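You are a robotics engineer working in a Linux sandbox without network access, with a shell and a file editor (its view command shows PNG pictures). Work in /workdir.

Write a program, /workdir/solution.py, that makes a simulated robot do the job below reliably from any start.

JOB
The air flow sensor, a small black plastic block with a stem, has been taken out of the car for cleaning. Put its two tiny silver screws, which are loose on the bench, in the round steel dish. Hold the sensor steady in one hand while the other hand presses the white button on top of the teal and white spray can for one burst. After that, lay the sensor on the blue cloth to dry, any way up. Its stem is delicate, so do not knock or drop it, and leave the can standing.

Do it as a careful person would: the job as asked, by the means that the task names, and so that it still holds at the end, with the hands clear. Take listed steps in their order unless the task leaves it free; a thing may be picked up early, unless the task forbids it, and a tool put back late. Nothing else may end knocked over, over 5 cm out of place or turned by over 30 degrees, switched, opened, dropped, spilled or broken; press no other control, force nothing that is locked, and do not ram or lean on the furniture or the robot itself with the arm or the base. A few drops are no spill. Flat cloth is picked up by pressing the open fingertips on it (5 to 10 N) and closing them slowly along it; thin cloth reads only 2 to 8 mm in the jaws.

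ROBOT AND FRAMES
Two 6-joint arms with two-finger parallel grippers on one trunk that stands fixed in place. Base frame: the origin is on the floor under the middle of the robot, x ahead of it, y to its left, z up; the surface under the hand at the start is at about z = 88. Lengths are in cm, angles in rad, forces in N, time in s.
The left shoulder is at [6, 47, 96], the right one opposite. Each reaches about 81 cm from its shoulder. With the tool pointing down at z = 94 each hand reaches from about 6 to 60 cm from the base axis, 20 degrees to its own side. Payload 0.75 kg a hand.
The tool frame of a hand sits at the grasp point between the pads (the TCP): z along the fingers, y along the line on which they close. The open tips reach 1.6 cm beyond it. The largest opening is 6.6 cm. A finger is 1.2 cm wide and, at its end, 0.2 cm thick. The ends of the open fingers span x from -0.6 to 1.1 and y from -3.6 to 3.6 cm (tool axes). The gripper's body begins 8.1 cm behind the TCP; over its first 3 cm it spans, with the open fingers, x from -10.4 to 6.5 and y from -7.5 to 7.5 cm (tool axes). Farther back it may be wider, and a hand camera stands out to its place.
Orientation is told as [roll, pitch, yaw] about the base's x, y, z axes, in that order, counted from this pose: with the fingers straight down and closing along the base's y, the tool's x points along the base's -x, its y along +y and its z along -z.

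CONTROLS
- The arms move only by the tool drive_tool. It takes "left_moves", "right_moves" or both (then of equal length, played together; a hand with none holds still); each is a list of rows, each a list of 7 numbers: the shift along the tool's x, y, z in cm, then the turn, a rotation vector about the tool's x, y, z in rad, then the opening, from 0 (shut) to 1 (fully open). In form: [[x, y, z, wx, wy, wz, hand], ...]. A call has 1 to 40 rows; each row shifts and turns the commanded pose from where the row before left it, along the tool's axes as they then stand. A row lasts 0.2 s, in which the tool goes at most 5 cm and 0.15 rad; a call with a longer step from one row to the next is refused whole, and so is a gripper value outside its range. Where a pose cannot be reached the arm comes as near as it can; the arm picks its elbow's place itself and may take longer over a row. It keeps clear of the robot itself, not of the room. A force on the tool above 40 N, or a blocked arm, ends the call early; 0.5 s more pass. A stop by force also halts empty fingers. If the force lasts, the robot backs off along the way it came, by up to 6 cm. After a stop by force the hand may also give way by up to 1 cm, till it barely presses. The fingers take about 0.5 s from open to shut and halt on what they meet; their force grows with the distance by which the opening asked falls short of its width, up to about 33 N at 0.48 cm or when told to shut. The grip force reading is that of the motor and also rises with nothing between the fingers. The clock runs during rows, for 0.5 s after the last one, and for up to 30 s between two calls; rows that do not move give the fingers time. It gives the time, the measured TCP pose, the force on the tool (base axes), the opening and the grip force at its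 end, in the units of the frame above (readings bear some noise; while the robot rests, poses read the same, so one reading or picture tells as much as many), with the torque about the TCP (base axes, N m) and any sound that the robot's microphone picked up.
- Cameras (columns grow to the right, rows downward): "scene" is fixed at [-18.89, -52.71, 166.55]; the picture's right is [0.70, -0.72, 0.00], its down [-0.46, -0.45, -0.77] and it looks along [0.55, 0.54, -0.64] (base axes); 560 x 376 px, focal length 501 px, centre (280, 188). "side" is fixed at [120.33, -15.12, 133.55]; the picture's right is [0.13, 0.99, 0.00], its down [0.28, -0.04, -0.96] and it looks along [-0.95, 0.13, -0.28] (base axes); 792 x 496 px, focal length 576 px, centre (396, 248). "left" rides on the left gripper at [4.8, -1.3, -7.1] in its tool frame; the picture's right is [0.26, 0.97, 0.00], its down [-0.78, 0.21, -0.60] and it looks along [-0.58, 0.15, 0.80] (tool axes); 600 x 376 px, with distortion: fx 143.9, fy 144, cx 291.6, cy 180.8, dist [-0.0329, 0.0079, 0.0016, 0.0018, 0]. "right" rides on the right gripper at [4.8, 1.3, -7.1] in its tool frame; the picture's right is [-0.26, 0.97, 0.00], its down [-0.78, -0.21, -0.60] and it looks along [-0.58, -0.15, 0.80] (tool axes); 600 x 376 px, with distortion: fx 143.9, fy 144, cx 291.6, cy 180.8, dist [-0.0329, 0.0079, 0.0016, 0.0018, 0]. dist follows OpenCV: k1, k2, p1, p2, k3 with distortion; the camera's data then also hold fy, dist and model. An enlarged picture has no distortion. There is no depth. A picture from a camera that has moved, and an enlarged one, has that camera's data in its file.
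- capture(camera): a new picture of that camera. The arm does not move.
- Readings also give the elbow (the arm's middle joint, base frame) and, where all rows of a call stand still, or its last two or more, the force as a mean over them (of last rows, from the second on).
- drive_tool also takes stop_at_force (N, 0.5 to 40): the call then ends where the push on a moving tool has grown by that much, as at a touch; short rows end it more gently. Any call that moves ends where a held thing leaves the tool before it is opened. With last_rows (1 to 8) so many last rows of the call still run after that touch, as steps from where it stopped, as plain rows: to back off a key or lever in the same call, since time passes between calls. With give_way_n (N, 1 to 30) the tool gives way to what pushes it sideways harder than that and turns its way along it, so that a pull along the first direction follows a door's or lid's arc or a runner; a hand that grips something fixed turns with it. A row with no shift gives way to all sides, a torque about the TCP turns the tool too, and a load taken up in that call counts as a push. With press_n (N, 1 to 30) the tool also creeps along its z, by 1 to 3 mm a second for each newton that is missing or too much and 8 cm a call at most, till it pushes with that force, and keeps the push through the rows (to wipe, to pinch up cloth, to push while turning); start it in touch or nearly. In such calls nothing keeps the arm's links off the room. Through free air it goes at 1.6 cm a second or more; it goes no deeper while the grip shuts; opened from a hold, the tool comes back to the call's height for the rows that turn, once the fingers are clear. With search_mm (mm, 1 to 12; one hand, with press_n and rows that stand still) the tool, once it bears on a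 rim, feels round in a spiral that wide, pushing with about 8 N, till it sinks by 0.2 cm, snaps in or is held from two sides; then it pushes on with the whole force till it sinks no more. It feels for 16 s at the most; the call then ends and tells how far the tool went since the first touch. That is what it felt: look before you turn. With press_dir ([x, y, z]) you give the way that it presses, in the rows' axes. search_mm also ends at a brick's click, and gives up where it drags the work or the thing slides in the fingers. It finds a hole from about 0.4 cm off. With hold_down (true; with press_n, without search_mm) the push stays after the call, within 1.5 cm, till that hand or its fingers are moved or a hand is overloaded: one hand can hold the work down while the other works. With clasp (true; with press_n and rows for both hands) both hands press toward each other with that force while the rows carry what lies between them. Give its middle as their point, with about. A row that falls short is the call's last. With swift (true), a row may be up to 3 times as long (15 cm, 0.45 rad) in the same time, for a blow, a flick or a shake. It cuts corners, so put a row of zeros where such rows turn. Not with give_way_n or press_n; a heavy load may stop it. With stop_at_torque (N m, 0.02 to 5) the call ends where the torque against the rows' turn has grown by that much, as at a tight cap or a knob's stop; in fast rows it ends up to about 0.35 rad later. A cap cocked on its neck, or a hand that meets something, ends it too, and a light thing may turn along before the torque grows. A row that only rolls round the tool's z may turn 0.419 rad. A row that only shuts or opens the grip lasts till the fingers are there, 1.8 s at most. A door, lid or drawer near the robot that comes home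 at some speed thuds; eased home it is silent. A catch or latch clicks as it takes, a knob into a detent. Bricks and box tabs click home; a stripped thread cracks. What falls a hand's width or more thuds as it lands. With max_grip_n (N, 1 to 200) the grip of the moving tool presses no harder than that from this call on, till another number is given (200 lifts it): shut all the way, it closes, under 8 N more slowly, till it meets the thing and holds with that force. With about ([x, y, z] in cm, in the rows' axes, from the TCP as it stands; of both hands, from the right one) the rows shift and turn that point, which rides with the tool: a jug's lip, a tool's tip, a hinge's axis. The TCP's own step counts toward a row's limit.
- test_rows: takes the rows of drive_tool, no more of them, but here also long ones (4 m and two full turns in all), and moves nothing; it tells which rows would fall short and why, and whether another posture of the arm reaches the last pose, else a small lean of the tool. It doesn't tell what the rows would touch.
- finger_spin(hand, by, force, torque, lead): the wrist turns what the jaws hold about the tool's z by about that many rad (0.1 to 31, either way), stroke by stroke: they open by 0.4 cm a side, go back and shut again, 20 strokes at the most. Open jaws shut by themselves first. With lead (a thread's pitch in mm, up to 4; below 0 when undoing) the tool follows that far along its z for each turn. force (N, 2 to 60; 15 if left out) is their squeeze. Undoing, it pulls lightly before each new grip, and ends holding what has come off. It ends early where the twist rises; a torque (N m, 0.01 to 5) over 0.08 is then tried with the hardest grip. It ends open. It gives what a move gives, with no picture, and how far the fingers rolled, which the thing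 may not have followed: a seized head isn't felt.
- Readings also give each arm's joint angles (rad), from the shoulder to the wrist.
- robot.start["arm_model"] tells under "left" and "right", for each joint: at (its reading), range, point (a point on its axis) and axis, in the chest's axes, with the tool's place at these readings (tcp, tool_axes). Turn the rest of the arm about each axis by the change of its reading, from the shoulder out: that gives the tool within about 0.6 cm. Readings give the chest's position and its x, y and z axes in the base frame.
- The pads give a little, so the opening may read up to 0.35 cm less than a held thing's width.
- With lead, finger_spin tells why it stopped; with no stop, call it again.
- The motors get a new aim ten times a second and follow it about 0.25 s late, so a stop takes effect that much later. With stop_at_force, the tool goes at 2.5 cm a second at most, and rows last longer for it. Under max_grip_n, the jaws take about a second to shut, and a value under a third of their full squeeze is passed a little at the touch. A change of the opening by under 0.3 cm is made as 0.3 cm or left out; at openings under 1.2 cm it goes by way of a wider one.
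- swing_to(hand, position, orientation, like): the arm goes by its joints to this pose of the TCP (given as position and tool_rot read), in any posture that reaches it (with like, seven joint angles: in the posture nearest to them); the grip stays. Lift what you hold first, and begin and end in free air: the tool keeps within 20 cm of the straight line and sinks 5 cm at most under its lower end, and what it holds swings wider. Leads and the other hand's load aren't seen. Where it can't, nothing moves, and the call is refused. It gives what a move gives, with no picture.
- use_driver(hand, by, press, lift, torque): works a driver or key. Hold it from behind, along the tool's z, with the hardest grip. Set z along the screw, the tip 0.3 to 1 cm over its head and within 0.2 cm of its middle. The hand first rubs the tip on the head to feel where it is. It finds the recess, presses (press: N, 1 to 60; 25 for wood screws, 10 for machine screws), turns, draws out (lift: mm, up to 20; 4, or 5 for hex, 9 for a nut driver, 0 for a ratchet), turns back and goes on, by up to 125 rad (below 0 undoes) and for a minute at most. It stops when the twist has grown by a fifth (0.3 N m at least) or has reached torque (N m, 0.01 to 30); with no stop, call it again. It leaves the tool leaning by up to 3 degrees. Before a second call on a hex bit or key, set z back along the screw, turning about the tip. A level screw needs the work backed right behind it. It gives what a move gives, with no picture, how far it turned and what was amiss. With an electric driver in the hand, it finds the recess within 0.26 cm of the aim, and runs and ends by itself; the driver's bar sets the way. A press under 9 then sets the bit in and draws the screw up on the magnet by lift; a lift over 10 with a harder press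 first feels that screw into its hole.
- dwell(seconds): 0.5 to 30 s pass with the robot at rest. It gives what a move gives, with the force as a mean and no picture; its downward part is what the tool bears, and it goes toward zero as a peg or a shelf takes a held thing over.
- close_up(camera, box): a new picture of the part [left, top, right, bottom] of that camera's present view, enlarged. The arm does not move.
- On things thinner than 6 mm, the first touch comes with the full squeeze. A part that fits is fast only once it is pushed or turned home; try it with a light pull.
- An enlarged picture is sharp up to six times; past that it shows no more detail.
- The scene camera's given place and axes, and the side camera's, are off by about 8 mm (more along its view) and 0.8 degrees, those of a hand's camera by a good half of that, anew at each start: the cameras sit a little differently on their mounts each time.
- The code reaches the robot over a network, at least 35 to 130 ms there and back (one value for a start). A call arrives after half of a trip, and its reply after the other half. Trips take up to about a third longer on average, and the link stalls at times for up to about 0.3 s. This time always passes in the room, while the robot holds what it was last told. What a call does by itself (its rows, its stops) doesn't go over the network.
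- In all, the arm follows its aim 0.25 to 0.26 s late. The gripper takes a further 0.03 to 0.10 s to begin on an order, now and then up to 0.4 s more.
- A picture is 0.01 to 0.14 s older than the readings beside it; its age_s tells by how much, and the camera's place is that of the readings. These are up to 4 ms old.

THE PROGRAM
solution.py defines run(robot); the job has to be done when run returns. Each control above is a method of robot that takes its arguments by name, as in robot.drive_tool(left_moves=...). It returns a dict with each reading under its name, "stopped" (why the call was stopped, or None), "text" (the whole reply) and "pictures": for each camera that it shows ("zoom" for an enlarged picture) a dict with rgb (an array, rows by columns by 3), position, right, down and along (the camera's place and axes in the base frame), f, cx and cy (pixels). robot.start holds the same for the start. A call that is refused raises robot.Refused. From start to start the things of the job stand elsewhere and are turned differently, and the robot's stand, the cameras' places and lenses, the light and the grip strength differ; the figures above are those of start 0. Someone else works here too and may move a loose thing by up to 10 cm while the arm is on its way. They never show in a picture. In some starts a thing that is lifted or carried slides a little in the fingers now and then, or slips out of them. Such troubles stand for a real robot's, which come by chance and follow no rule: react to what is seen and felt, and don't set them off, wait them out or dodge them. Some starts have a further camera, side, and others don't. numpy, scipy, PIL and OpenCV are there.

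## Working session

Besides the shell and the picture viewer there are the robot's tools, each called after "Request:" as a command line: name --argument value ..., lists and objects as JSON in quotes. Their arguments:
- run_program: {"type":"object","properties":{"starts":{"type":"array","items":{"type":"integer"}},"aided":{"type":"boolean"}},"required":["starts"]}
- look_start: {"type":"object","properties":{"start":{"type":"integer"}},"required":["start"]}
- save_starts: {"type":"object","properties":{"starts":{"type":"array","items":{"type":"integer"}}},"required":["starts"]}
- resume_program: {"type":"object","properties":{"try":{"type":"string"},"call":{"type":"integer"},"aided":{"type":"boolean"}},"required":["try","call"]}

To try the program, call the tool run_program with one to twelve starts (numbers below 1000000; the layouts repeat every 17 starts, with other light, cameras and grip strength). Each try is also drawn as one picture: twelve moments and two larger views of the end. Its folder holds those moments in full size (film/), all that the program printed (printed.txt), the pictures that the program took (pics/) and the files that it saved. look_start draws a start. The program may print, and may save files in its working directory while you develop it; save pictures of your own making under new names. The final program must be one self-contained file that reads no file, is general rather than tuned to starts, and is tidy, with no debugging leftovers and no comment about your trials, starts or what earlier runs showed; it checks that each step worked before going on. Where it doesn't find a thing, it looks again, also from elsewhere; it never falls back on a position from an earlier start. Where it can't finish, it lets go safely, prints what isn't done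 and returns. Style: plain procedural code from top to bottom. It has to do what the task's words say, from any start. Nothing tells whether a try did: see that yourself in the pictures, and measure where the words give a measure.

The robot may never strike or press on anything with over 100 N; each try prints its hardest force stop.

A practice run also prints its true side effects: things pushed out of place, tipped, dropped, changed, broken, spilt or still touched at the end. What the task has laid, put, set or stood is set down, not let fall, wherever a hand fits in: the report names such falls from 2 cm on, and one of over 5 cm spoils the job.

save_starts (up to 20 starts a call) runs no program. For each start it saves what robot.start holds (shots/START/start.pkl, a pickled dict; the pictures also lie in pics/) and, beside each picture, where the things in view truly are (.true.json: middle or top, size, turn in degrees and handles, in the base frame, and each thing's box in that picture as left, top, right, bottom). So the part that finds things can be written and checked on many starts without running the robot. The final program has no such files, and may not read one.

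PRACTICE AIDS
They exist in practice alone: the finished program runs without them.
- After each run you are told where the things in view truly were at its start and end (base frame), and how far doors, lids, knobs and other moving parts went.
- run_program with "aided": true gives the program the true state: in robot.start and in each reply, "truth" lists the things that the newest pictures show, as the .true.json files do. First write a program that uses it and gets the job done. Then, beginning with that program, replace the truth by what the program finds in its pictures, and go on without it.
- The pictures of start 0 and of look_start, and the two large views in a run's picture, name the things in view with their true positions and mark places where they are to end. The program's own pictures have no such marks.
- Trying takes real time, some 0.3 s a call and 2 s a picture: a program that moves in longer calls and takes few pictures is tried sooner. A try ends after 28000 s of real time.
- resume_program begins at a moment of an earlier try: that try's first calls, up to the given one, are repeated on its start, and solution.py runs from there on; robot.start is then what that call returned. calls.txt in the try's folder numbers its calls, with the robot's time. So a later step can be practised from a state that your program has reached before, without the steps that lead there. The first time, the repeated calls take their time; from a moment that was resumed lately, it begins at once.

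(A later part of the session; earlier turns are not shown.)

```bash
cd /workdir/dev && cat shapes.py vision.py
```

```text
def ring(radius, z, x=0.0, y=0.0, count=32):
    a = np.linspace(0, 2 * np.pi, count, endpoint=False)
    return np.c_[x + radius * np.cos(a), y + radius * np.sin(a), np.full(count, z)]


def lathe(*profile):
    return np.vstack([ring(radius, z) for radius, z in profile])


def prism(corners, low, high):
    return np.array([[x, y, z] for z in (low, high) for x, y in corners])


def fingers(width, margin=0.0):
    one = np.vstack([FINGER_TIP, FINGER_ROOT])
    one = one + margin * np.sign(one - [PAD, 0.18, 0]) + [0, width / 2, 0]
    return {"dark": True, "stacked": False, "contrast": 0.04, "scale": 14, "shown": 0.2, "middle": np.array([0, 0, 1.0]),
            "parts": [one, one * [1, -1, 1]]}


SENSOR = {"sure": 0.47, "size": 5.0, "bulk": [(0, 4.0, 6.1)],
          "balls": np.array([[0, 0.3, 5.3, 2.8], [0, 0, 2.6, 1.1], [0, 0, 0.8, 1.2]]),
          "dark": True, "stacked": False, "contrast": 0.04, "scale": 9, "shown": 0.6, "middle": np.array([0, 0.3, 4.4]),
          "slack": [2, 2, 0.5, 0.06, 0.06, 0.3],
          "sides": [(down, 24) for down in ((0, 0, -1), (0, 0, 1), (0.94, 0.24, -0.24), (-0.84, -0.52, -0.16),
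                                            (-0.29, -0.94, -0.15), (0, 0.94, -0.35), (-0.46, 0.81, -0.37))],
          "parts": [
    prism([(-1.53, 1.36), (-1.39, 1.54), (1.46, 1.48), (1.68, 1.25), (2.02, -0.44), (1.57, -1.01), (0.91, -1.31),
           (-0.91, -1.3), (-1.18, -1.11)], 4.7, 6.1),
    prism([(-0.98, 1), (1.48, 1), (1.48, 2.67), (-0.98, 2.67)], 5.05, 5.78),
    prism([*ring(0.55, 0, -2.01, 1.3, 14)[:, :2], (-1.38, 1.67), (-1.27, -0.36)], 4.68, 5.23),
    prism([*ring(0.55, 0, 1.9, -1.6, 14)[:, :2], (0.28, -1.47), (1.88, -0.6)], 4.68, 5.23),
    lathe((0.83, 0.0), (0.83, 4.8))]}
SCREW = {"sure": 0.55, "size": 1.5, "bulk": [(0, 0.5, 1.7)], "balls": np.array([[0, 0, 0.85, 0.9]]),
         "dark": False, "stacked": False, "contrast": 0.015, "scale": 20, "shown": 0.7, "middle": np.array([0, 0, 1.3]),
         "slack": [2, 2, 0.4, 0.05, 0.05, 0.3], "sides": [((0, 0, -1), 1), ((0, 0, 1), 1), ((1, 0, -0.125), 20)], "parts": [
    lathe((0.35, 1.4), (0.35, 1.6), (0.27, 1.7)), lathe((0.175, 0.0), (0.175, 1.45))]}
CAN = {"sure": 0.5, "size": 7.0, "bulk": [(0, 3.4, 17), (0, 1.7, 20)],
       "dark": False, "stacked": True, "contrast": 0.02, "scale": 8, "shown": 0.45, "middle": np.array([0, 0, 16.0]),
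       "slack": [2, 2, 0.6, 0.04, 0.04, 0.01], "sides": [((0, 0, -1), 1)], "parts": [
    ring(0.74, 20), lathe((0.74, 20), (0.74, 18.7)), ring(1.29, 18.3), ring(1.67, 18.3), lathe((1.67, 18.3), (1.67, 17.9)),
    lathe((1.64, 17.9), (2.67, 17.0), (3.02, 15.9)), ring(3.39, 15.9), lathe((3.39, 15.9), (3.39, 15.55)),
    lathe((3.3, 15.55), (3.3, 7.7)), lathe((3.3, 7.7), (3.3, 0))]}
CAN_BODY = {**CAN, "size": 9.0, "shown": 0.35, "middle": 6 * UP, "parts": CAN["parts"][-2:]}
DISH = {"sure": 0.55, "size": 8.0, "bulk": [(DISH_RADIUS - 1.2, DISH_RADIUS + 0.1, DISH_RIM)],
        "dark": False, "stacked": True, "contrast": 0.02, "scale": 4, "shown": 0.5, "middle": np.array([0, 0, DISH_RIM]),
        "slack": [3, 3, 0.6, 0.04, 0.04, 0.01], "sides": [((0, 0, -1), 1)], "inner": 2, "parts": [
    ring(DISH_RADIUS, 4.1, count=48), lathe((7.2, 4.1), (6.45, 1.0)), ring(6.33, DISH_FLOOR, count=48)]}
SCREW_OPENING, BUTTON_TOP, NOZZLE_HEIGHT = 3.0, 20.0, 19.3
SENSOR_PINCHES = [([-0.35, 0.68, 5.55], [0, 1, 0], 4.0, 3.0), ([0.2, 0.68, 5.7], [0, 1, 0], 4.0, 2.0),
                  ([0.22, 0.3, 5.8], [1, 0.17, 0], 3.25, 1.0), ([0.35, -0.4, 5.7], [1, 0.17, 0], 3.25, 1.1),
                  ([0.25, 2.4, 5.42], [0, 0, 1], 0.73, -2.0)]
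LOOKOUTS = np.array([[x, y, BENCH] for x, y in ((33, 5), (52, 5), (33, -15), (50, -32), (30, -38), (35, 28), (58, 28), (58, -14))])


def as_view(picture):
    axes = Rotation.from_matrix(np.array([picture["right"], picture["down"], picture["along"]]).T).as_matrix()
    rgb = np.ascontiguousarray(picture["rgb"])
    return {"rgb": rgb, "place": np.array(picture["position"], float), "axes": axes, "f": picture["f"],
            "centre": np.array([picture["cx"], picture["cy"]]) - 0.5, "size": np.array(rgb.shape[1::-1]),
            "free": np.ones(rgb.shape[:2], np.uint8)}


def pixels(view, points):
    d = (points - view["place"]) @ view["axes"]
    return view["centre"] + view["f"] * d[..., :2] / np.maximum(d[..., 2:], 0.3)


def on_level(view, pixel, z):
    pixel = np.asarray(pixel, float)
    ray = np.concatenate([(pixel - view["centre"]) / view["f"], np.ones(pixel.shape[:-1] + (1,))], -1) @ view["axes"].T
    return view["place"] + ray * (z - view["place"][2]) / np.minimum(ray[..., 2:], -1e-3)


def pixels_per_cm(view, point):
    return view["f"] / max((point - view["place"]) @ view["axes"][:, 2], 0.3)


def sample(image, uv):
    return ndimage.map_coordinates(image, [uv[..., 1], uv[..., 0]], order=1, output=float)


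def cover(view, points):
    hull = cv2.convexHull(np.clip(pixels(view, points), -9000, 9000).astype(np.int32))
    cv2.fillConvexPoly(view["free"], hull, 0)


def shrunk(view, factor):
    size = np.maximum(8, view["size"] * min(factor, 1.0)).astype(int)
    scale = size / view["size"]
    return {**view, "size": size, "f": view["f"] * scale.mean(), "centre": (view["centre"] + 0.5) * scale - 0.5,
            "rgb": cv2.resize(view["rgb"], tuple(size), interpolation=cv2.INTER_AREA),
            "free": cv2.resize(view["free"], tuple(size), interpolation=cv2.INTER_NEAREST)}


def log_grey(view, blur):
    return cv2.GaussianBlur(np.log(view["rgb"].astype(np.float32).mean(2) + 25), (0, 0), blur)


def slopes(view, blur):
    grey = log_grey(view, blur)
    return [cv2.Sobel(grey, cv2.CV_32F, 1 - k, k) * view["free"] / 8 for k in (0, 1)]


def outline(view, shape, place, axes, spacing):
    """Points on the shape's visible contours, with their outward normals in the picture and their parts' numbers."""
    hulls = []
    for part in shape["parts"]:
        points = part @ axes.T + place
        uv = pixels(view, points)
        order = cv2.convexHull(uv.astype(np.float32), returnPoints=False)[:, 0]
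        edge = np.roll(uv[order], -1, 0) - uv[order]
        length = np.linalg.norm(edge, axis=1) + 1e-9
        hulls.append((points[order], uv[order], np.c_[edge[:, 1], -edge[:, 0]] / length[:, None], length))
    found, normals = [], []
    for i, (points, uv, normal, length) in enumerate(hulls):
        way = np.r_[0, np.cumsum(length)]
        at = np.arange(min(spacing, way[-1]) / 2, way[-1], max(spacing, way[-1] / 300))
        k = np.searchsorted(way, at) - 1
        share, depth = (at - way[k]) / length[k], np.maximum((points - view["place"]) @ view["axes"][:, 2], 0.3)
        share = share * depth[k] / (share * depth[k] + (1 - share) * np.roll(depth, -1)[k])
        p = points[k] + share[:, None] * (np.roll(points, -1, 0)[k] - points[k])
        keep = np.ones(len(p), bool)
        for j, (_, uv2, normal2, _) in enumerate(hulls):
            outside = (pixels(view, p) @ normal2.T - (uv2 * normal2).sum(1)).max(1)
            if i == shape.get("inner"):
                keep &= j > 0 or outside < -2
            elif j < i or (j > i and not shape["stacked"]):
                keep &= outside > (0.3 if j < i else -0.3)
        found.append(p[keep])
        normals.append(normal[k][keep])
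    return np.vstack(found), np.vstack(normals), np.repeat(np.arange(len(found)), [len(p) for p in found])


def edge_strength(shape, gx, gy, nx, ny):
    size = np.hypot(gx, gy) + 1e-6
    across = (gx * nx + gy * ny) / size
    across = np.maximum(across, 0) if shape["dark"] else np.abs(across)
    return across ** 4 * size / (size + shape["contrast"])


def match(view, shape, poses, radius):
    """Slides each pose's outline over the picture by up to radius cm; gives the best placed ones first."""
    place, axes = poses[0]
    view = shrunk(view, shape["scale"] / pixels_per_cm(view, place + axes @ shape["middle"]))
    r = int(radius * pixels_per_cm(view, place + axes @ shape["middle"])) + 2
    gx, gy = slopes(view, 0.8)
    maps = [cv2.dilate(edge_strength(shape, gx, gy, np.cos(a), np.sin(a)), np.ones((3, 3))) for a in np.arange(16) * np.pi / 8]
    maps = np.pad(np.where(view["free"], maps, 0.25), ((0, 0), (2 * r, 2 * r), (2 * r, 2 * r)), constant_values=0.25)
    results = []
    for place, axes in poses:
        points, normals, _ = outline(view, shape, place, axes, 2.0)
        uv = np.clip(np.round(pixels(view, points)), -r, view["size"] + r - 1).astype(int) + r
        ways = np.round(np.arctan2(normals[:, 1], normals[:, 0]) * 8 / np.pi).astype(int) % 16
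        total = sum(maps[k, v:v + 2 * r + 1, u:u + 2 * r + 1] for k, (u, v) in zip(ways, uv)) / len(ways)
        _, score, _, shift = cv2.minMaxLoc(cv2.blur(total, (3, 3)))
        middle = place + axes @ shape["middle"]
        sight = middle - view["place"]
        ray = sight + view["axes"][:, :2] @ (np.array(shift) - r) / pixels_per_cm(view, middle)
        stretch = sight[2] / ray[2] if ray[2] < -0.15 * np.linalg.norm(ray) and sight[2] < 0 else 1
        results.append((score, place + stretch * ray - sight, axes))
    return sorted(results, key=lambda result: -result[0])


def fit(view, shape, place, axes, slack, span):
    """Draws the outline onto edges up to span cm away. slack is how far each of the six coordinates may be off."""
    middle, change = place + axes @ shape["middle"], np.zeros(6)
    view = shrunk(view, 4 * shape["scale"] / pixels_per_cm(view, middle))
    gx, gy = slopes(view, 1.1)
    score = 0.0
    for within in np.geomspace(max(span * pixels_per_cm(view, middle), 3), 2, 8):
        pivot, turned = middle + change[:3], turn_by(change[3:]) @ axes
        points, normals, parts = outline(view, shape, pivot - turned @ shape["middle"], turned, 3.0)
        uv = pixels(view, points)
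        seen = sample(view["free"], uv) > 0.9
        if seen.sum() < 6:
            break
        points, normals, parts, uv = points[seen], normals[seen], parts[seen], uv[seen]
        steps = np.linspace(-within, within, int(4 * within) | 1)
        probes = uv[:, None] + steps[:, None] * normals[:, None]
        px, py = sample(gx, probes), sample(gy, probes)
        strength = edge_strength(shape, px, py, normals[:, :1], normals[:, 1:])
        peak = (strength * np.sqrt(np.hypot(px, py)) / (1 + 0.3 * (steps / within) ** 2)).argmax(1)
        offset, strength = steps[peak], strength[np.arange(len(peak)), peak]
        d = (points - view["place"]) @ view["axes"]
        slope = view["f"] / d[:, 2:] * np.c_[normals, -(normals * d[:, :2]).sum(1) / d[:, 2]] @ view["axes"].T
        rows = np.c_[slope, np.cross(points - pivot, slope)]
        step, prior = np.zeros(6), np.diag(1 / np.square(slack))
        for spread in (within, within / 2, within / 3):
            weight = strength / (1 + ((offset - rows @ step) / spread) ** 2) ** 2 / 12
            step = np.linalg.solve(rows.T @ (rows * weight[:, None]) + prior, rows.T @ (weight * offset) - prior @ change)
        change = change + step
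        support = strength * (np.abs(offset) < 1.9)
        weakest = min([support[parts == k].mean() for k in set(parts) if (parts == k).mean() > 0.15] + [support.mean()])
        score = (weakest if shape is SCREW else support.mean()) * min(1, seen.mean() / shape["shown"])
    turned = turn_by(change[3:]) @ axes
    return score, middle + change[:3] - turned @ shape["middle"], turned
```

```bash
cd /workdir/dev && cat looking.py finding.py
```

```text
def wake_cameras(robot):
    """Notes where each camera sits, and the colour cast that it gives to the grey bench."""
    cameras.clear()
    for name, picture in robot.start["pictures"].items():
        view = cameras[name] = as_view(picture)
        if name in HANDS:
            arm = arms[name]
            view["place"], view["axes"] = (view["place"] - arm["place"]) @ arm["axes"], arm["axes"].T @ view["axes"]
        whole = whole_view(name)
        uv = pixels(whole, bench_points(2))
        u, v = uv[sample(whole["free"], uv) > 0.9].astype(int).T
        cast = np.median(view["rgb"][v, u], 0) + 1 if len(u) > 100 else np.ones(3)
        view["balance"] = np.clip(cast.mean() / cast, 0.7, 1.4)


def hide_fingers(view, hand):
    arm = arms[hand]
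    knuckle = prism([(x, arm["width"] / 2 + y) for x in (-1, 2.7) for y in (0.9, 4.6)], -6.0, -3.3)
    palm = prism([(x, y) for x in (-9, 0) for y in (-9, 9)], -6.5, -3.3)
    for part in fingers(arm["width"], 0.1)["parts"] + [knuckle, knuckle * [1, -1, 1], palm]:
        cover(view, part @ arm["axes"].T + arm["place"])


def whole_view(camera):
    view = dict(cameras[camera])
    if camera in HANDS:
        arm = arms[camera]
        view.update(place=arm["place"] + arm["axes"] @ (view["place"] + arm["mount"]), axes=arm["axes"] @ view["axes"],
                    free=view["free"].copy())
        hide_fingers(view, camera)
    return view


def enlarge(robot, camera, middle, share):
    size = cameras[camera]["size"]
    half = size / 2 * np.clip(share, 1 / 6, 1)
    middle = np.clip(middle, half, size - half)
    box = [int(v) for v in (*(middle - half), *(middle + half))]
    view = as_view(robot.close_up(camera=camera, box=box)["pictures"]["zoom"])
    view["rgb"] = np.clip(view["rgb"] * cameras[camera]["balance"], 0, 255).astype(np.uint8)
    if camera in HANDS:
        view["place"] = view["place"] + arms[camera]["axes"] @ arms[camera]["mount"]
        hide_fingers(view, camera)
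    return view


def look(robot, camera, point, radius):
    """An enlarged picture of everything within radius cm of the point."""
    whole = whole_view(camera)
    uv = np.clip(pixels(whole, point + radius * np.vstack([np.eye(3), -np.eye(3)]) @ whole["axes"].T), 0, whole["size"])
    return enlarge(robot, camera, (uv.min(0) + uv.max(0)) / 2, (np.ptp(uv, axis=0) / whole["size"]).max())


def tiles(robot, camera, points, scale):
    """Enlarged pictures, at about scale px a cm, that between them show all of the points that the camera sees."""
    whole = whole_view(camera)
    points = points[sample(whole["free"], pixels(whole, points)) > 0.9]
    uv, shares = pixels(whole, points), np.clip([pixels_per_cm(whole, p) / scale for p in points], 0, 1)
    left = shares > 1 / 8
    shares = np.maximum(shares, 1 / 6)
    while left.sum() > 2:
        shows = (np.abs(uv[:, None] - uv) < 0.45 * shares[:, None, None] * whole["size"]).all(2) & (shares[:, None] < 1.5 * shares)
        best = (shows & left).sum(1).argmax()
        left &= ~shows[best]
        yield enlarge(robot, camera, uv[best], shares[best])


def measure_mount(robot, hand):
    """Finds where the hand's camera sits against the fingertips that it sees. Tells whether they showed clearly."""
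    arm, shape = arms[hand], fingers(arms[hand]["width"])
    view = look(robot, hand, arm["place"] + arm["axes"] @ [0, 0, 1.0], 5.0)
    black = 1.5 * np.percentile(view["rgb"][view["size"][1] // 2:].mean(2), 15) + 14
    view.update(rgb=np.maximum(view["rgb"], min(int(black), 90)), free=np.ones_like(view["free"]))
    poses = [(arm["place"] + depth * view["axes"][:, 2], arm["axes"]) for depth in np.arange(-3, 3.1, 0.3)]
    slack = [2, 2, 2, 0.008, 0.008, 0.008]
    score, place, axes = max((fit(view, shape, *pose[1:], slack, 0.4) for pose in match(view, shape, poses, 2.2)[:12]),
                             key=lambda result: result[0])
    if score > 0.55:
        arm["mount"] = arm["mount"] + (arm["place"] - place + (arm["axes"] - axes) @ shape["middle"]) @ arm["axes"]
    print('mount', hand, round(score, 2), arm["mount"])
    return score > 0.66


def bench_points(spacing):
    points = np.array([[x, y, BENCH] for x in np.arange(20, 73, spacing) for y in np.arange(-56, 57, spacing)])
    return points[in_reach(points)]


def in_reach(points):
    distance = np.min([np.linalg.norm((points - shoulder(hand))[..., :2], axis=-1) for hand in HANDS], 0)
    return (distance < 78) & (points[..., 0] > 17) & (points[..., 0] < 74) & (np.abs(points[..., 1]) < 58)


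def resting(shape, down):
    """The turn and the lift that rest a shape on the side that faces down."""
    down = np.array(down) / np.linalg.norm(down)
    axes = turn_y(-np.arccos(-down[2])).T @ turn_z(-np.arctan2(down[1], down[0]))
    return axes, -(np.vstack(shape["parts"]) @ axes.T)[:, 2].min()


def poses_at(shape, point, level=BENCH):
    poses = []
    for down, turns in shape["sides"]:
        side, lift = resting(shape, down)
        for yaw in np.arange(turns) * 2 * np.pi / turns:
            axes = turn_z(yaw) @ side
            poses.append((np.r_[(point - axes @ shape["middle"])[:2], level + lift], axes))
    return poses


def at_depths(view, shape, place, axes):
    """The pose, and the same nearer to the camera and farther from it where that changes the thing's looks."""
    sight = place + axes @ shape["middle"] - view["place"]
    steps = 0 if shape is SCREW or np.linalg.norm(sight) > 50 else 5
    return [(place + 0.04 * step * sight, axes) for step in sorted(range(-steps, steps + 1), key=abs)]


def loneness(view, place, axes):
    """From 0 to 1, how well a screw in this pose shows as something grey and finely drawn on plain, even ground."""
    view = shrunk(view, 30 / pixels_per_cm(view, place))
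    scale = np.clip(pixels_per_cm(view, place), 5, 30)
    points, normals, _ = outline(view, SCREW, place, axes, 3.0)
    inside, *around = (pixels(view, points) + away * scale * normals for away in (-0.1, 0.35, 0.65, 0.95))
    around = np.vstack(around)[sample(view["free"], np.vstack(around)) > 0.9]
    if len(around) < 6:
        return 0.0
    grey, rgb = log_grey(view, 0.03 * scale), colours(view)
    detail = cv2.GaussianBlur(np.abs(grey - log_grey(view, 0.12 * scale)), (0, 0), 0.06 * scale)
    plain = 1 / (1 + (3 * sample(detail, around) / (np.percentile(sample(detail, inside), 25) + 1e-4)) ** 2)
    even = np.abs(sample(grey, around) - np.median(sample(grey, around))) < 0.3
    return np.mean(plain * even) * np.mean(sample(rgb.max(0) / (rgb.min(0) + 10), inside) < 1.5)


def settle(view, shape, place, axes, height):
    """The thing as fitted from this pose. It counts for less if it has to leave the height given."""
    score, place, axes = fit(view, shape, place, axes, shape["slack"], 3 / shape["scale"])
    if shape is SCREW:
        score += 0.45 * (loneness(view, place, axes) - 0.6) + 0.05 * (axes[2, 2] > 0.7)
    return {"shape": shape, "score": score - 0.03 * (place[2] - height) ** 2, "place": place, "axes": axes}


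def refine(view, shape, poses, radius, tries=1):
    """The best fit among the poses, each of which may be up to radius cm off."""
    results = []
    for _, rough, axes in match(view, shape, poses, radius)[:tries]:
        start = match(view, shape, at_depths(view, shape, rough, axes), min(radius, 1.5))[0][1]
        results.append(settle(view, shape, start, axes, rough[2]))
    return max(results, key=score_of)


def refit(view, thing, radius):
    """Fits a thing that may be up to radius cm off or lie another way up."""
    shape, pose = thing["shape"], (thing["place"], thing["axes"])
    found = max(settle(view, shape, *pose, pose[0][2]), refine(view, shape, [pose], radius), key=score_of)
    if found["score"] > 0.75 and shape is not SCREW:
        return found
    poses = poses_at(shape, middle_of(thing), floor_of(thing))
    if len(poses) == 1:
        poses = [(thing["place"] + offset, np.eye(3)) for offset in ring(0.7 * radius, 0, count=8)]
        radius *= 0.6
    other = refine(view, shape, poses, radius, 8)
    return other if other["score"] > found["score"] + 0.03 else found


def colours(view):
    return np.moveaxis(cv2.GaussianBlur(view["rgb"].astype(np.float32), (0, 0), 1.0) + 1, 2, 0)


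def blobs(view, mask, height, smallest, largest):
    """The places of the mask's patches that are within reach and of a length, in cm, between the two given."""
    _, _, boxes, centres = cv2.connectedComponentsWithStats(mask.astype(np.uint8) & view["free"])
    places = on_level(view, centres[1:], BENCH + height)
    return [place for place, box in zip(places, boxes[1:])
            if in_reach(place) and smallest < box[2:4].max() / pixels_per_cm(view, place) < largest]


def cans_in(view):
    r, g, b = colours(view)
    teal = cv2.morphologyEx(((g > 1.6 * r) & (b > 0.8 * g) & (b < 1.3 * g)).astype(np.uint8), cv2.MORPH_CLOSE, np.ones((5, 5)))
    found = [refine(view, CAN, poses_at(CAN, place), 6.0) for place in blobs(view, teal, 11.5, 3, 24)]
    return [refine(view, CAN, poses_at(CAN, can["place"]), 2.0) for can in found]


def dishes_in(view):
    points = bench_points(7)
    points = points[sample(view["free"], pixels(view, points + DISH_RIM * UP)) > 0.9]
    if len(points) == 0:
        return []
    rough = match(view, DISH, [(point, np.eye(3)) for point in points], 5.0)[:5]
    return [refine(view, DISH, [pose[1:]], 2.0) for pose in rough if in_reach(pose[1])]


def is_blue(view):
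    r, g, b = colours(view)
    return ((b > 1.4 * r) & (b > 1.1 * g) & (g > 1.12 * r) & (b > 100)).astype(np.uint8)


def cloths_in(view):
    grid = np.stack([*np.meshgrid(np.arange(15, 85, 0.5), np.arange(-65, 65, 0.5)), np.full((260, 140), BENCH)], -1)
    plan = (sample(is_blue(view) & view["free"], pixels(view, grid)) > 0.5).astype(np.uint8)
    plan = cv2.morphologyEx(plan, cv2.MORPH_OPEN, np.ones((5, 5)))
    found = []
    for contour in cv2.findContours(plan, cv2.RETR_EXTERNAL, cv2.CHAIN_APPROX_SIMPLE)[0]:
        corners = cv2.convexHull(grid[contour[:, 0, 1], contour[:, 0, 0], :2].astype(np.float32))
        centre, sides, _ = cv2.minAreaRect(corners)
        if max(sides) < 27:
            found.append({"score": cv2.contourArea(corners) / 400, "place": np.r_[centre, BENCH], "corners": corners})
    return found


def sensors_in(view):
    light = view["rgb"].max(2)
    size = np.clip(int(9 * pixels_per_cm(view, on_level(view, view["size"] / 2, BENCH))), 15, 300)
    ground = cv2.morphologyEx(cv2.medianBlur(light, 5), cv2.MORPH_CLOSE, np.ones((size, size)))
    dark = cv2.morphologyEx((light < 0.6 * ground).astype(np.uint8), cv2.MORPH_OPEN, np.ones((3, 3)))
    return [refine(view, SENSOR, poses_at(SENSOR, place), 3.5, 8) for place in blobs(view, dark, 3.0, 3.5, 12)]


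def specks(view, scale):
    """How far each pixel stands out, darker or lighter, from every straight line of 3 cm through it."""
    grey, half = log_grey(view, 0.07 * scale), int(1.5 * scale)
    closed, opened = [], []
    for way in ring(half, 0, count=64)[:32, :2].round().astype(int):
        line = cv2.line(np.zeros((2 * half + 1,) * 2, np.uint8), half - way, half + way, 1)
        line |= line[::-1, ::-1]
        closed.append(cv2.morphologyEx(grey, cv2.MORPH_CLOSE, line))
        opened.append(cv2.morphologyEx(grey, cv2.MORPH_OPEN, line))
    return np.maximum(np.min(closed, 0) - grey, grey - np.max(opened, 0)) * view["free"]


def screws_in(view):
    """Grey specks on plain ground, scored by a screw's outline. Seen from straight above, they count for less."""
    scale = pixels_per_cm(view, on_level(view, view["size"] / 2, BENCH))
    view = shrunk(view, 16 / scale)
    scale = np.clip(scale, 8, 16)
    rgb = cv2.blur(view["rgb"], (5, 5)).astype(np.float32)
    grey = (rgb.max(2) < 1.3 * rgb.min(2) + 5) | (is_blue(view) > 0)
    busy = cv2.blur(np.abs(log_grey(view, 0.07 * scale) - log_grey(view, 0.25 * scale)), (5, 5)) > 0.03
    plain = grey & ~busy & (rgb.mean(2) > 60)
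    marked = cv2.dilate((cv2.blur(specks(view, scale), (3, 3)) > 0.11).astype(np.uint8), np.ones((int(0.5 * scale),) * 2))
    found = []
    for place in blobs(view, marked, 1.0, 0.9, 4.0):
        around = pixels(view, place + lathe((1.5, 0), (2.0, 0)) @ view["axes"].T)
        around = around[sample(view["free"], around) > 0.9]
        if len(around) < 36 or in_dish(place) or not sample(grey, pixels(view, place[None]))[0] > 0.5:
            continue
        if sample(plain, around).mean() > 0.35 and sample(marked, around).mean() < 0.12:
            screw, sight = refine(view, SCREW, poses_at(SCREW, place), 1.3, 3), view["place"] - place
            screw["score"] *= np.clip(np.hypot(*sight[:2]) / sight[2] / 0.7, 0.6, 1)
            found.append(screw)
    return found


def screws_near(view, places, radius):
    """The best screw within radius cm of each place and at its height."""
    return [refine(view, SCREW, poses_at(SCREW, place, place[2]), radius, 4) for place in places]


def distinct(screws, least):
    """The screws that score over the least, the best first; of two at one spot, only the better."""
    kept, centres = [], []
    for screw in sorted(screws, key=score_of, reverse=True):
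        centre = screw["place"] + screw["axes"] @ [0, 0, 0.85]
        if screw["score"] > least and all(apart(centre, other) > 0.55 for other in centres):
            kept.append(screw)
            centres.append(centre)
    return kept


def apart(a, b):
    return np.linalg.norm((a - b)[:2])


def in_dish(place):
    return "dish" in things and apart(place, things["dish"]["place"]) < DISH_RADIUS


def score_of(thing):
    return thing["score"]
```

```bash
cd /workdir/dev && cat planning.py shim.py
```

```text
def slants(hand, point, tilts):
    """Tool axes that lean toward the point, each with its angle off the line from the shoulder and its tilt."""
    for off in np.arange(-10, 11) * np.pi / 12:
        for tilt in tilts:
            yield pointing(heading_to(hand, point) + off, tilt), abs(off), tilt


def plan_lookout(hands, point, heights):
    """A hand and the joints from which it looks at the point from well clear of everything."""
    options = []
    for hand, height in [(hand, height) for hand in hands for height in heights]:
        for axes, off, tilt in slants(hand, point, (0.1, 0.3, 0.45, 0.6, 0.75, 0.9)):
            if off < 1.1:
                place = point - height / np.cos(tilt) * axes[:, 2]
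                rating = roominess(hand, place, axes, 0 * UP, FULL_OPENING, least=3.0) - 2 * abs(tilt - 0.45) - off - 0.4 * height
                options.append((rating - 5 * bool(arms[hand]["held"]), hand, joints_for(hand, place, axes)))
    return best_of(options, "look")


def staleness(axes):
    """How much the tool's axes are like those of grips that have come to nothing."""
    return sum(8 * np.exp(-np.sum((axes - other) ** 2) / 0.1) for other in tried)


def screw_grip(screw, axes):
    """The place of the TCP that puts the pads on the screw's upper end, or on its head if it lies."""
    upright = screw["axes"][2, 2]
    end = screw["place"] + screw["axes"] @ [0, 0, 0.3 if upright < -0.7 else 1.5]
    return end - axes @ ([0.2, 0, 0.85] if abs(upright) > 0.7 else [0.4, 0, 1.35])


def plan_screw_pick(hands):
    screw, options = things["screw"], []
    for hand in hands:
        for axes, off, tilt in slants(hand, screw["place"], (0, 0.2, 0.35, 0.5, 0.65, 0.8, 0.95)):
            lengthwise = abs(axes[:, 1] @ screw["axes"][:, 2])
            rating = roominess(hand, screw_grip(screw, axes), axes, -7 * axes[:, 2], SCREW_OPENING, "screw")
            options.append((rating - 2 * abs(tilt - 0.35) - 6 * lengthwise ** 2 - 0.1 * off - staleness(axes), hand, axes))
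    return best_of(options, "take the screw")


def way_out(axes):
    return 3 * UP - 5 * axes[:, 2]


def plan_release(hand, taken, falls=(0.3, 0.8, 1.3, 1.7, 2.4, 3.2)):
    """The tool's pose that sets the held screw on the dish's floor, away from those already there."""
    options, held = [], arms[hand]["held"]
    ends = np.array([[0.8, 0, TIP], [-0.3, 0, TIP]])
    if held:
        ends = np.vstack([ends, np.vstack(SCREW["parts"]) @ held["axes"].T + held["place"]])
    for offset in np.vstack([ring(3.0, 0, count=8), [0, 0, 0]]):
        spot = things["dish"]["place"] * [1, 1, 0] + offset + (arms[hand]["level"] + DISH_FLOOR - 0.1) * UP
        crowding = sum(apart(spot, middle_of(screw)) < 2.8 for screw in taken)
        for axes, off, tilt in slants(hand, spot, np.arange(0.2, 1.0, 0.1)):
            if off < 0.1:
                lowest = ends @ axes.T
                for fall in falls:
                    place = spot - lowest[lowest[:, 2].argmin()] + fall * UP
                    rating = roominess(hand, place, axes, way_out(axes), 1.8, "bench")
                    options.append((rating - abs(tilt - 0.35) - 3 * crowding - 2.5 * fall - 10 * max(0, fall - 1.3), place, axes))
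    return best_of(options, "reach into the dish")


def dish_hands():
    """The hands that get nearest to the dish's floor."""
    for fall in (1.3, 2.4, 3.2):
        hands = [hand for hand in HANDS if works(plan_release, hand, [], [fall])]
        if hands:
            return hands
    raise Setback("the dish is out of reach")


def sensor_grips():
    """Tool poses, in the sensor's frame, that pinch its block and leave the stem and the ears free."""
    skin = [np.linspace(part, np.roll(part, step, 0), 8) for part in SENSOR["parts"] for step in (1, len(part) // 2)]
    skin, grips = np.vstack([lines.reshape(-1, 3) for lines in skin]), []
    for centre, across, width, worth in SENSOR_PINCHES:
        y = np.array(across) / np.linalg.norm(across)
        first = np.cross(y, [0.1, 0.2, 1] if abs(y[2]) < 0.9 else [1, 0, 0])
        for angle, shy in [(angle, shy) for angle in np.arange(36) * np.pi / 18 for shy in (0, 0.35, 0.7)]:
            z = turn_by(angle * y) @ first / np.linalg.norm(first)
            axes = np.c_[np.cross(y, z), y, z]
            tip = centre + (0.7 - shy) * z
            aside, gap, deep = ((skin - tip) @ axes).T
            padded = gap[(np.abs(aside) < 0.4) & (deep < -0.35) & (deep > -2)]
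            jutting = np.abs(gap) > width / 2 + 0.32
            margin = np.maximum(np.abs(aside) - 0.5 + 0.08 * deep, deep)[jutting].min(initial=0.7)
            if len(padded) and np.ptp(padded) > width - 0.3 and margin > 0.2:
                grips += [(worth - 4 * shy + 5 * margin, tip - turned @ [PAD, 0, TIP], turned, width)
                          for turned in (axes, axes @ turn_z(np.pi))]
    return grips


def plan_lay(hand, held, goal):
    """A spot near the goal, and the tool's pose that rests the held sensor there on one of its sides."""
    options, points = [], np.vstack(SENSOR["parts"])
    tips = np.vstack(fingers(held["width"] + 1.2)["parts"])
    for down, _ in SENSOR["sides"][1:]:
        side, lift = resting(SENSOR, down)
        tool = side @ held["axes"].T
        free = ((tips - held["place"]) @ tool.T)[:, 2].min() + lift
        if tool[2, 2] > -0.4 or free < 0.15:
            continue
        for yaw in np.arange(18) * np.pi / 9:
            axes, lying = turn_z(yaw) @ tool, points @ (turn_z(yaw) @ side).T
            for near in (0, 2.5):
                spot = np.r_[goal[:2], arms[hand]["level"]] - turn_z(heading_to(hand, goal)) @ [near, 0, 0]
                origin = spot - (lying.min(0) + lying.max(0)) / 2 * [1, 1, 0] + (lift + 0.2) * UP
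                place = origin - axes @ held["place"]
                rating = roominess(hand, place, axes, 8 * UP, held["width"] + 1.2, "sensor", 1.2)
                options.append((rating + min(free, 1) - 0.2 * near, spot, place, axes))
    return best_of(options, "lay the sensor down")


def plan_sensor_pick(hands):
    """The hand and the grip, in the sensor's frame, with which it can be both taken and laid down."""
    sensor, options = things["sensor"], []
    for worth, inner_place, inner_axes, width in sensor_grips():
        place, axes = sensor["place"] + sensor["axes"] @ inner_place, sensor["axes"] @ inner_axes
        opening, tilt = min(width + 2.6, FULL_OPENING), np.arccos(-axes[2, 2])
        free = (np.vstack(fingers(opening)["parts"]) @ axes.T + place)[:, 2].min() - floor_of(sensor)
        if tilt < 1.15 and free > 0.15:
            held = {"shape": SENSOR, "place": -inner_place @ inner_axes, "axes": inner_axes.T, "width": width}
            options += [(roominess(hand, place, axes, -8 * axes[:, 2], opening, "sensor", 1.0)
                         + worth + 2 * min(free, 1) - 3 * abs(tilt - 0.6) - staleness(axes), hand, held) for hand in hands]
    for rating, hand, held in sorted(options, key=lambda option: -option[0]):
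        if rating > -np.inf and works(plan_lay, hand, held, things["cloth"]["place"]):
            return hand, held
    raise Setback("no room to take the sensor")


def floor_of(thing):
    return (np.vstack(thing["shape"]["parts"]) @ thing["axes"].T + thing["place"])[:, 2].min()


def works(step, *arguments):
    try:
        step(*arguments)
    except Setback:
        return False
    return True


def button_pose(axes):
    """The place of the TCP that puts the lowest corner of the shut fingers on the middle of the button."""
    can = things["can"]
    return can["place"] + can["axes"] @ [0, 0, BUTTON_TOP] - axes @ [0.75, 0, TIP]


def plan_press(hand):
    options = []
    for axes, off, tilt in slants(hand, things["can"]["place"], np.arange(0.5, 1.35, 0.07)):
        if off < 0.1:
            place = button_pose(axes)
            rating = roominess(hand, place, axes, way_out(axes), FULL_OPENING, "can")
            options.append((rating + 3 * min(joints_for(hand, place, axes)[2], 1.3) - 2 * tilt - off, axes))
    return best_of(options, "press the button")[0]


def plan_presenting(hand, nozzle):
    """The tool's pose that holds the sensor's stem in the way of the spray, with the hand out of it."""
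    held, options = arms[hand]["held"], []
    stem = held["place"] + held["axes"] @ [0, 0, 1.8]
    for distance, roll in [(distance, roll) for distance in (12, 14, 16) for roll in np.arange(-2, 3) * 1.2]:
        spot = things["can"]["place"] + NOZZLE_HEIGHT * UP + distance * nozzle
        for axes, off, tilt in slants(hand, spot, (0.4, 0.7, 1.0, 1.3)):
            axes = axes @ turn_z(roll)
            place = spot - axes @ stem
            lengthwise, shielding = abs((axes @ held["axes"])[:, 2] @ nozzle), max(0, axes[:, 2] @ nozzle)
            rating = roominess(hand, place, axes, 0 * UP, held["width"], least=1.5) - 0.6 * distance
            options.append((rating - 2 * lengthwise - 3 * shielding - abs(tilt - 0.7), place, axes))
    return best_of(options, "hold the sensor before the can")

import pickle as _pickle, time as _time, traceback as _tb
class _Spy:
    def __init__(s,r): s.r=r; s.start=r.start; s.Refused=r.Refused; s.log=[]; s.n=0; s.fits=[]; s.t=0; s.truth=r.start.get('truth',[])
    def __getattr__(s,k):
        f=getattr(s.r,k)
        def g(**a):
            r=f(**a); s.n+=1; s.t=r.get('time_s',s.t)
            if 'truth' in r: s.truth=r['truth']
            e={x:y for x,y in r.items() if x!='pictures'}; e['call']=(k,a); e['n']=s.n; e['tag']=TAG[0]
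            e['stack']=[x.name for x in _tb.extract_stack() if x.filename==_tb.extract_stack()[-1].filename][2:-1]
            e['pictures']={c:dict(p) for c,p in r.get('pictures',{}).items()}
            e['arms']={h:{k:(_slim(v) if k=='held' else v) for k,v in d.items()} for h,d in arms.items()}; e['things']={n:_slim(t) for n,t in things.items()}
            hd=[l for l in r.get('text','').split('\n') if 'heard' in l]
            if hd or r.get('stopped'): print(f'  [{s.n}] t={s.t}',hd,r.get('stopped'),'>'.join(e['stack']))
            if hd and 'click' in hd[0]:
                T={t['name']:np.array(t['centre']) for t in s.truth}
                if 'air flow sensor' in T and 'sensor cleaner can' in T: print('off',(T['air flow sensor']-T['sensor cleaner can']-[0,0,9.3]).round(1))
            s.log.append(e); return r
        return g
TAG=['']; _spy=[None]
def _kind(sh): return next((n for n in ('SENSOR','SCREW','CAN','DISH','CAN_BODY') if globals()[n]['parts'] is sh['parts']),None)
def _slim(t): return t and {k:(_kind(v) if k=='shape' else v) for k,v in t.items()}
def LOG(what,cam,t):
    s=_spy[0]; t=_slim(t); s.fits.append((s.n,what,cam,t))
    nm={'SENSOR':'air flow sensor','SCREW':'cross-head screw','CAN':'sensor cleaner can','CAN_BODY':'sensor cleaner can','DISH':'steel parts dish',None:'shop cloth'}[t.get('shape')]
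    c=t['place']+(t['axes']@{'SENSOR':[0,.26,3.05],'SCREW':[0,0,.85]}.get(t['shape'],[0,0,0]) if 'axes' in t else 0)
    tr=[np.array(x['centre']) for x in s.truth if x['name']==nm]; err=min((c-x for x in tr),key=lambda d:np.hypot(*d[:2]),default=None)
    print(f"[{s.n}] {what} {cam} {t.get('shape','')} {t['score']:.2f} at {t['place']}",'up',t['axes'][2] if 'axes' in t else '','err',None if err is None else err[:2])
_run=run
_out=open('dbg.txt','w')
import builtins as _b
def print(*a): _b.print(*a,file=_out,flush=True)
def run(robot):
    np.set_printoptions(precision=2,suppress=True,linewidth=200)
    spy=_spy[0]=_Spy(robot); t0=_time.process_time()
    try: _run(spy)
    except Exception as e: print(_tb.format_exc()); _b.print('EXC',repr(e))
    finally:
        print('END calls',spy.n,'time',spy.t,'cpu',round(_time.process_time()-t0))
        _pickle.dump({'start':robot.start,'log':spy.log,'fits':spy.fits},open('log.pkl','wb'))
```

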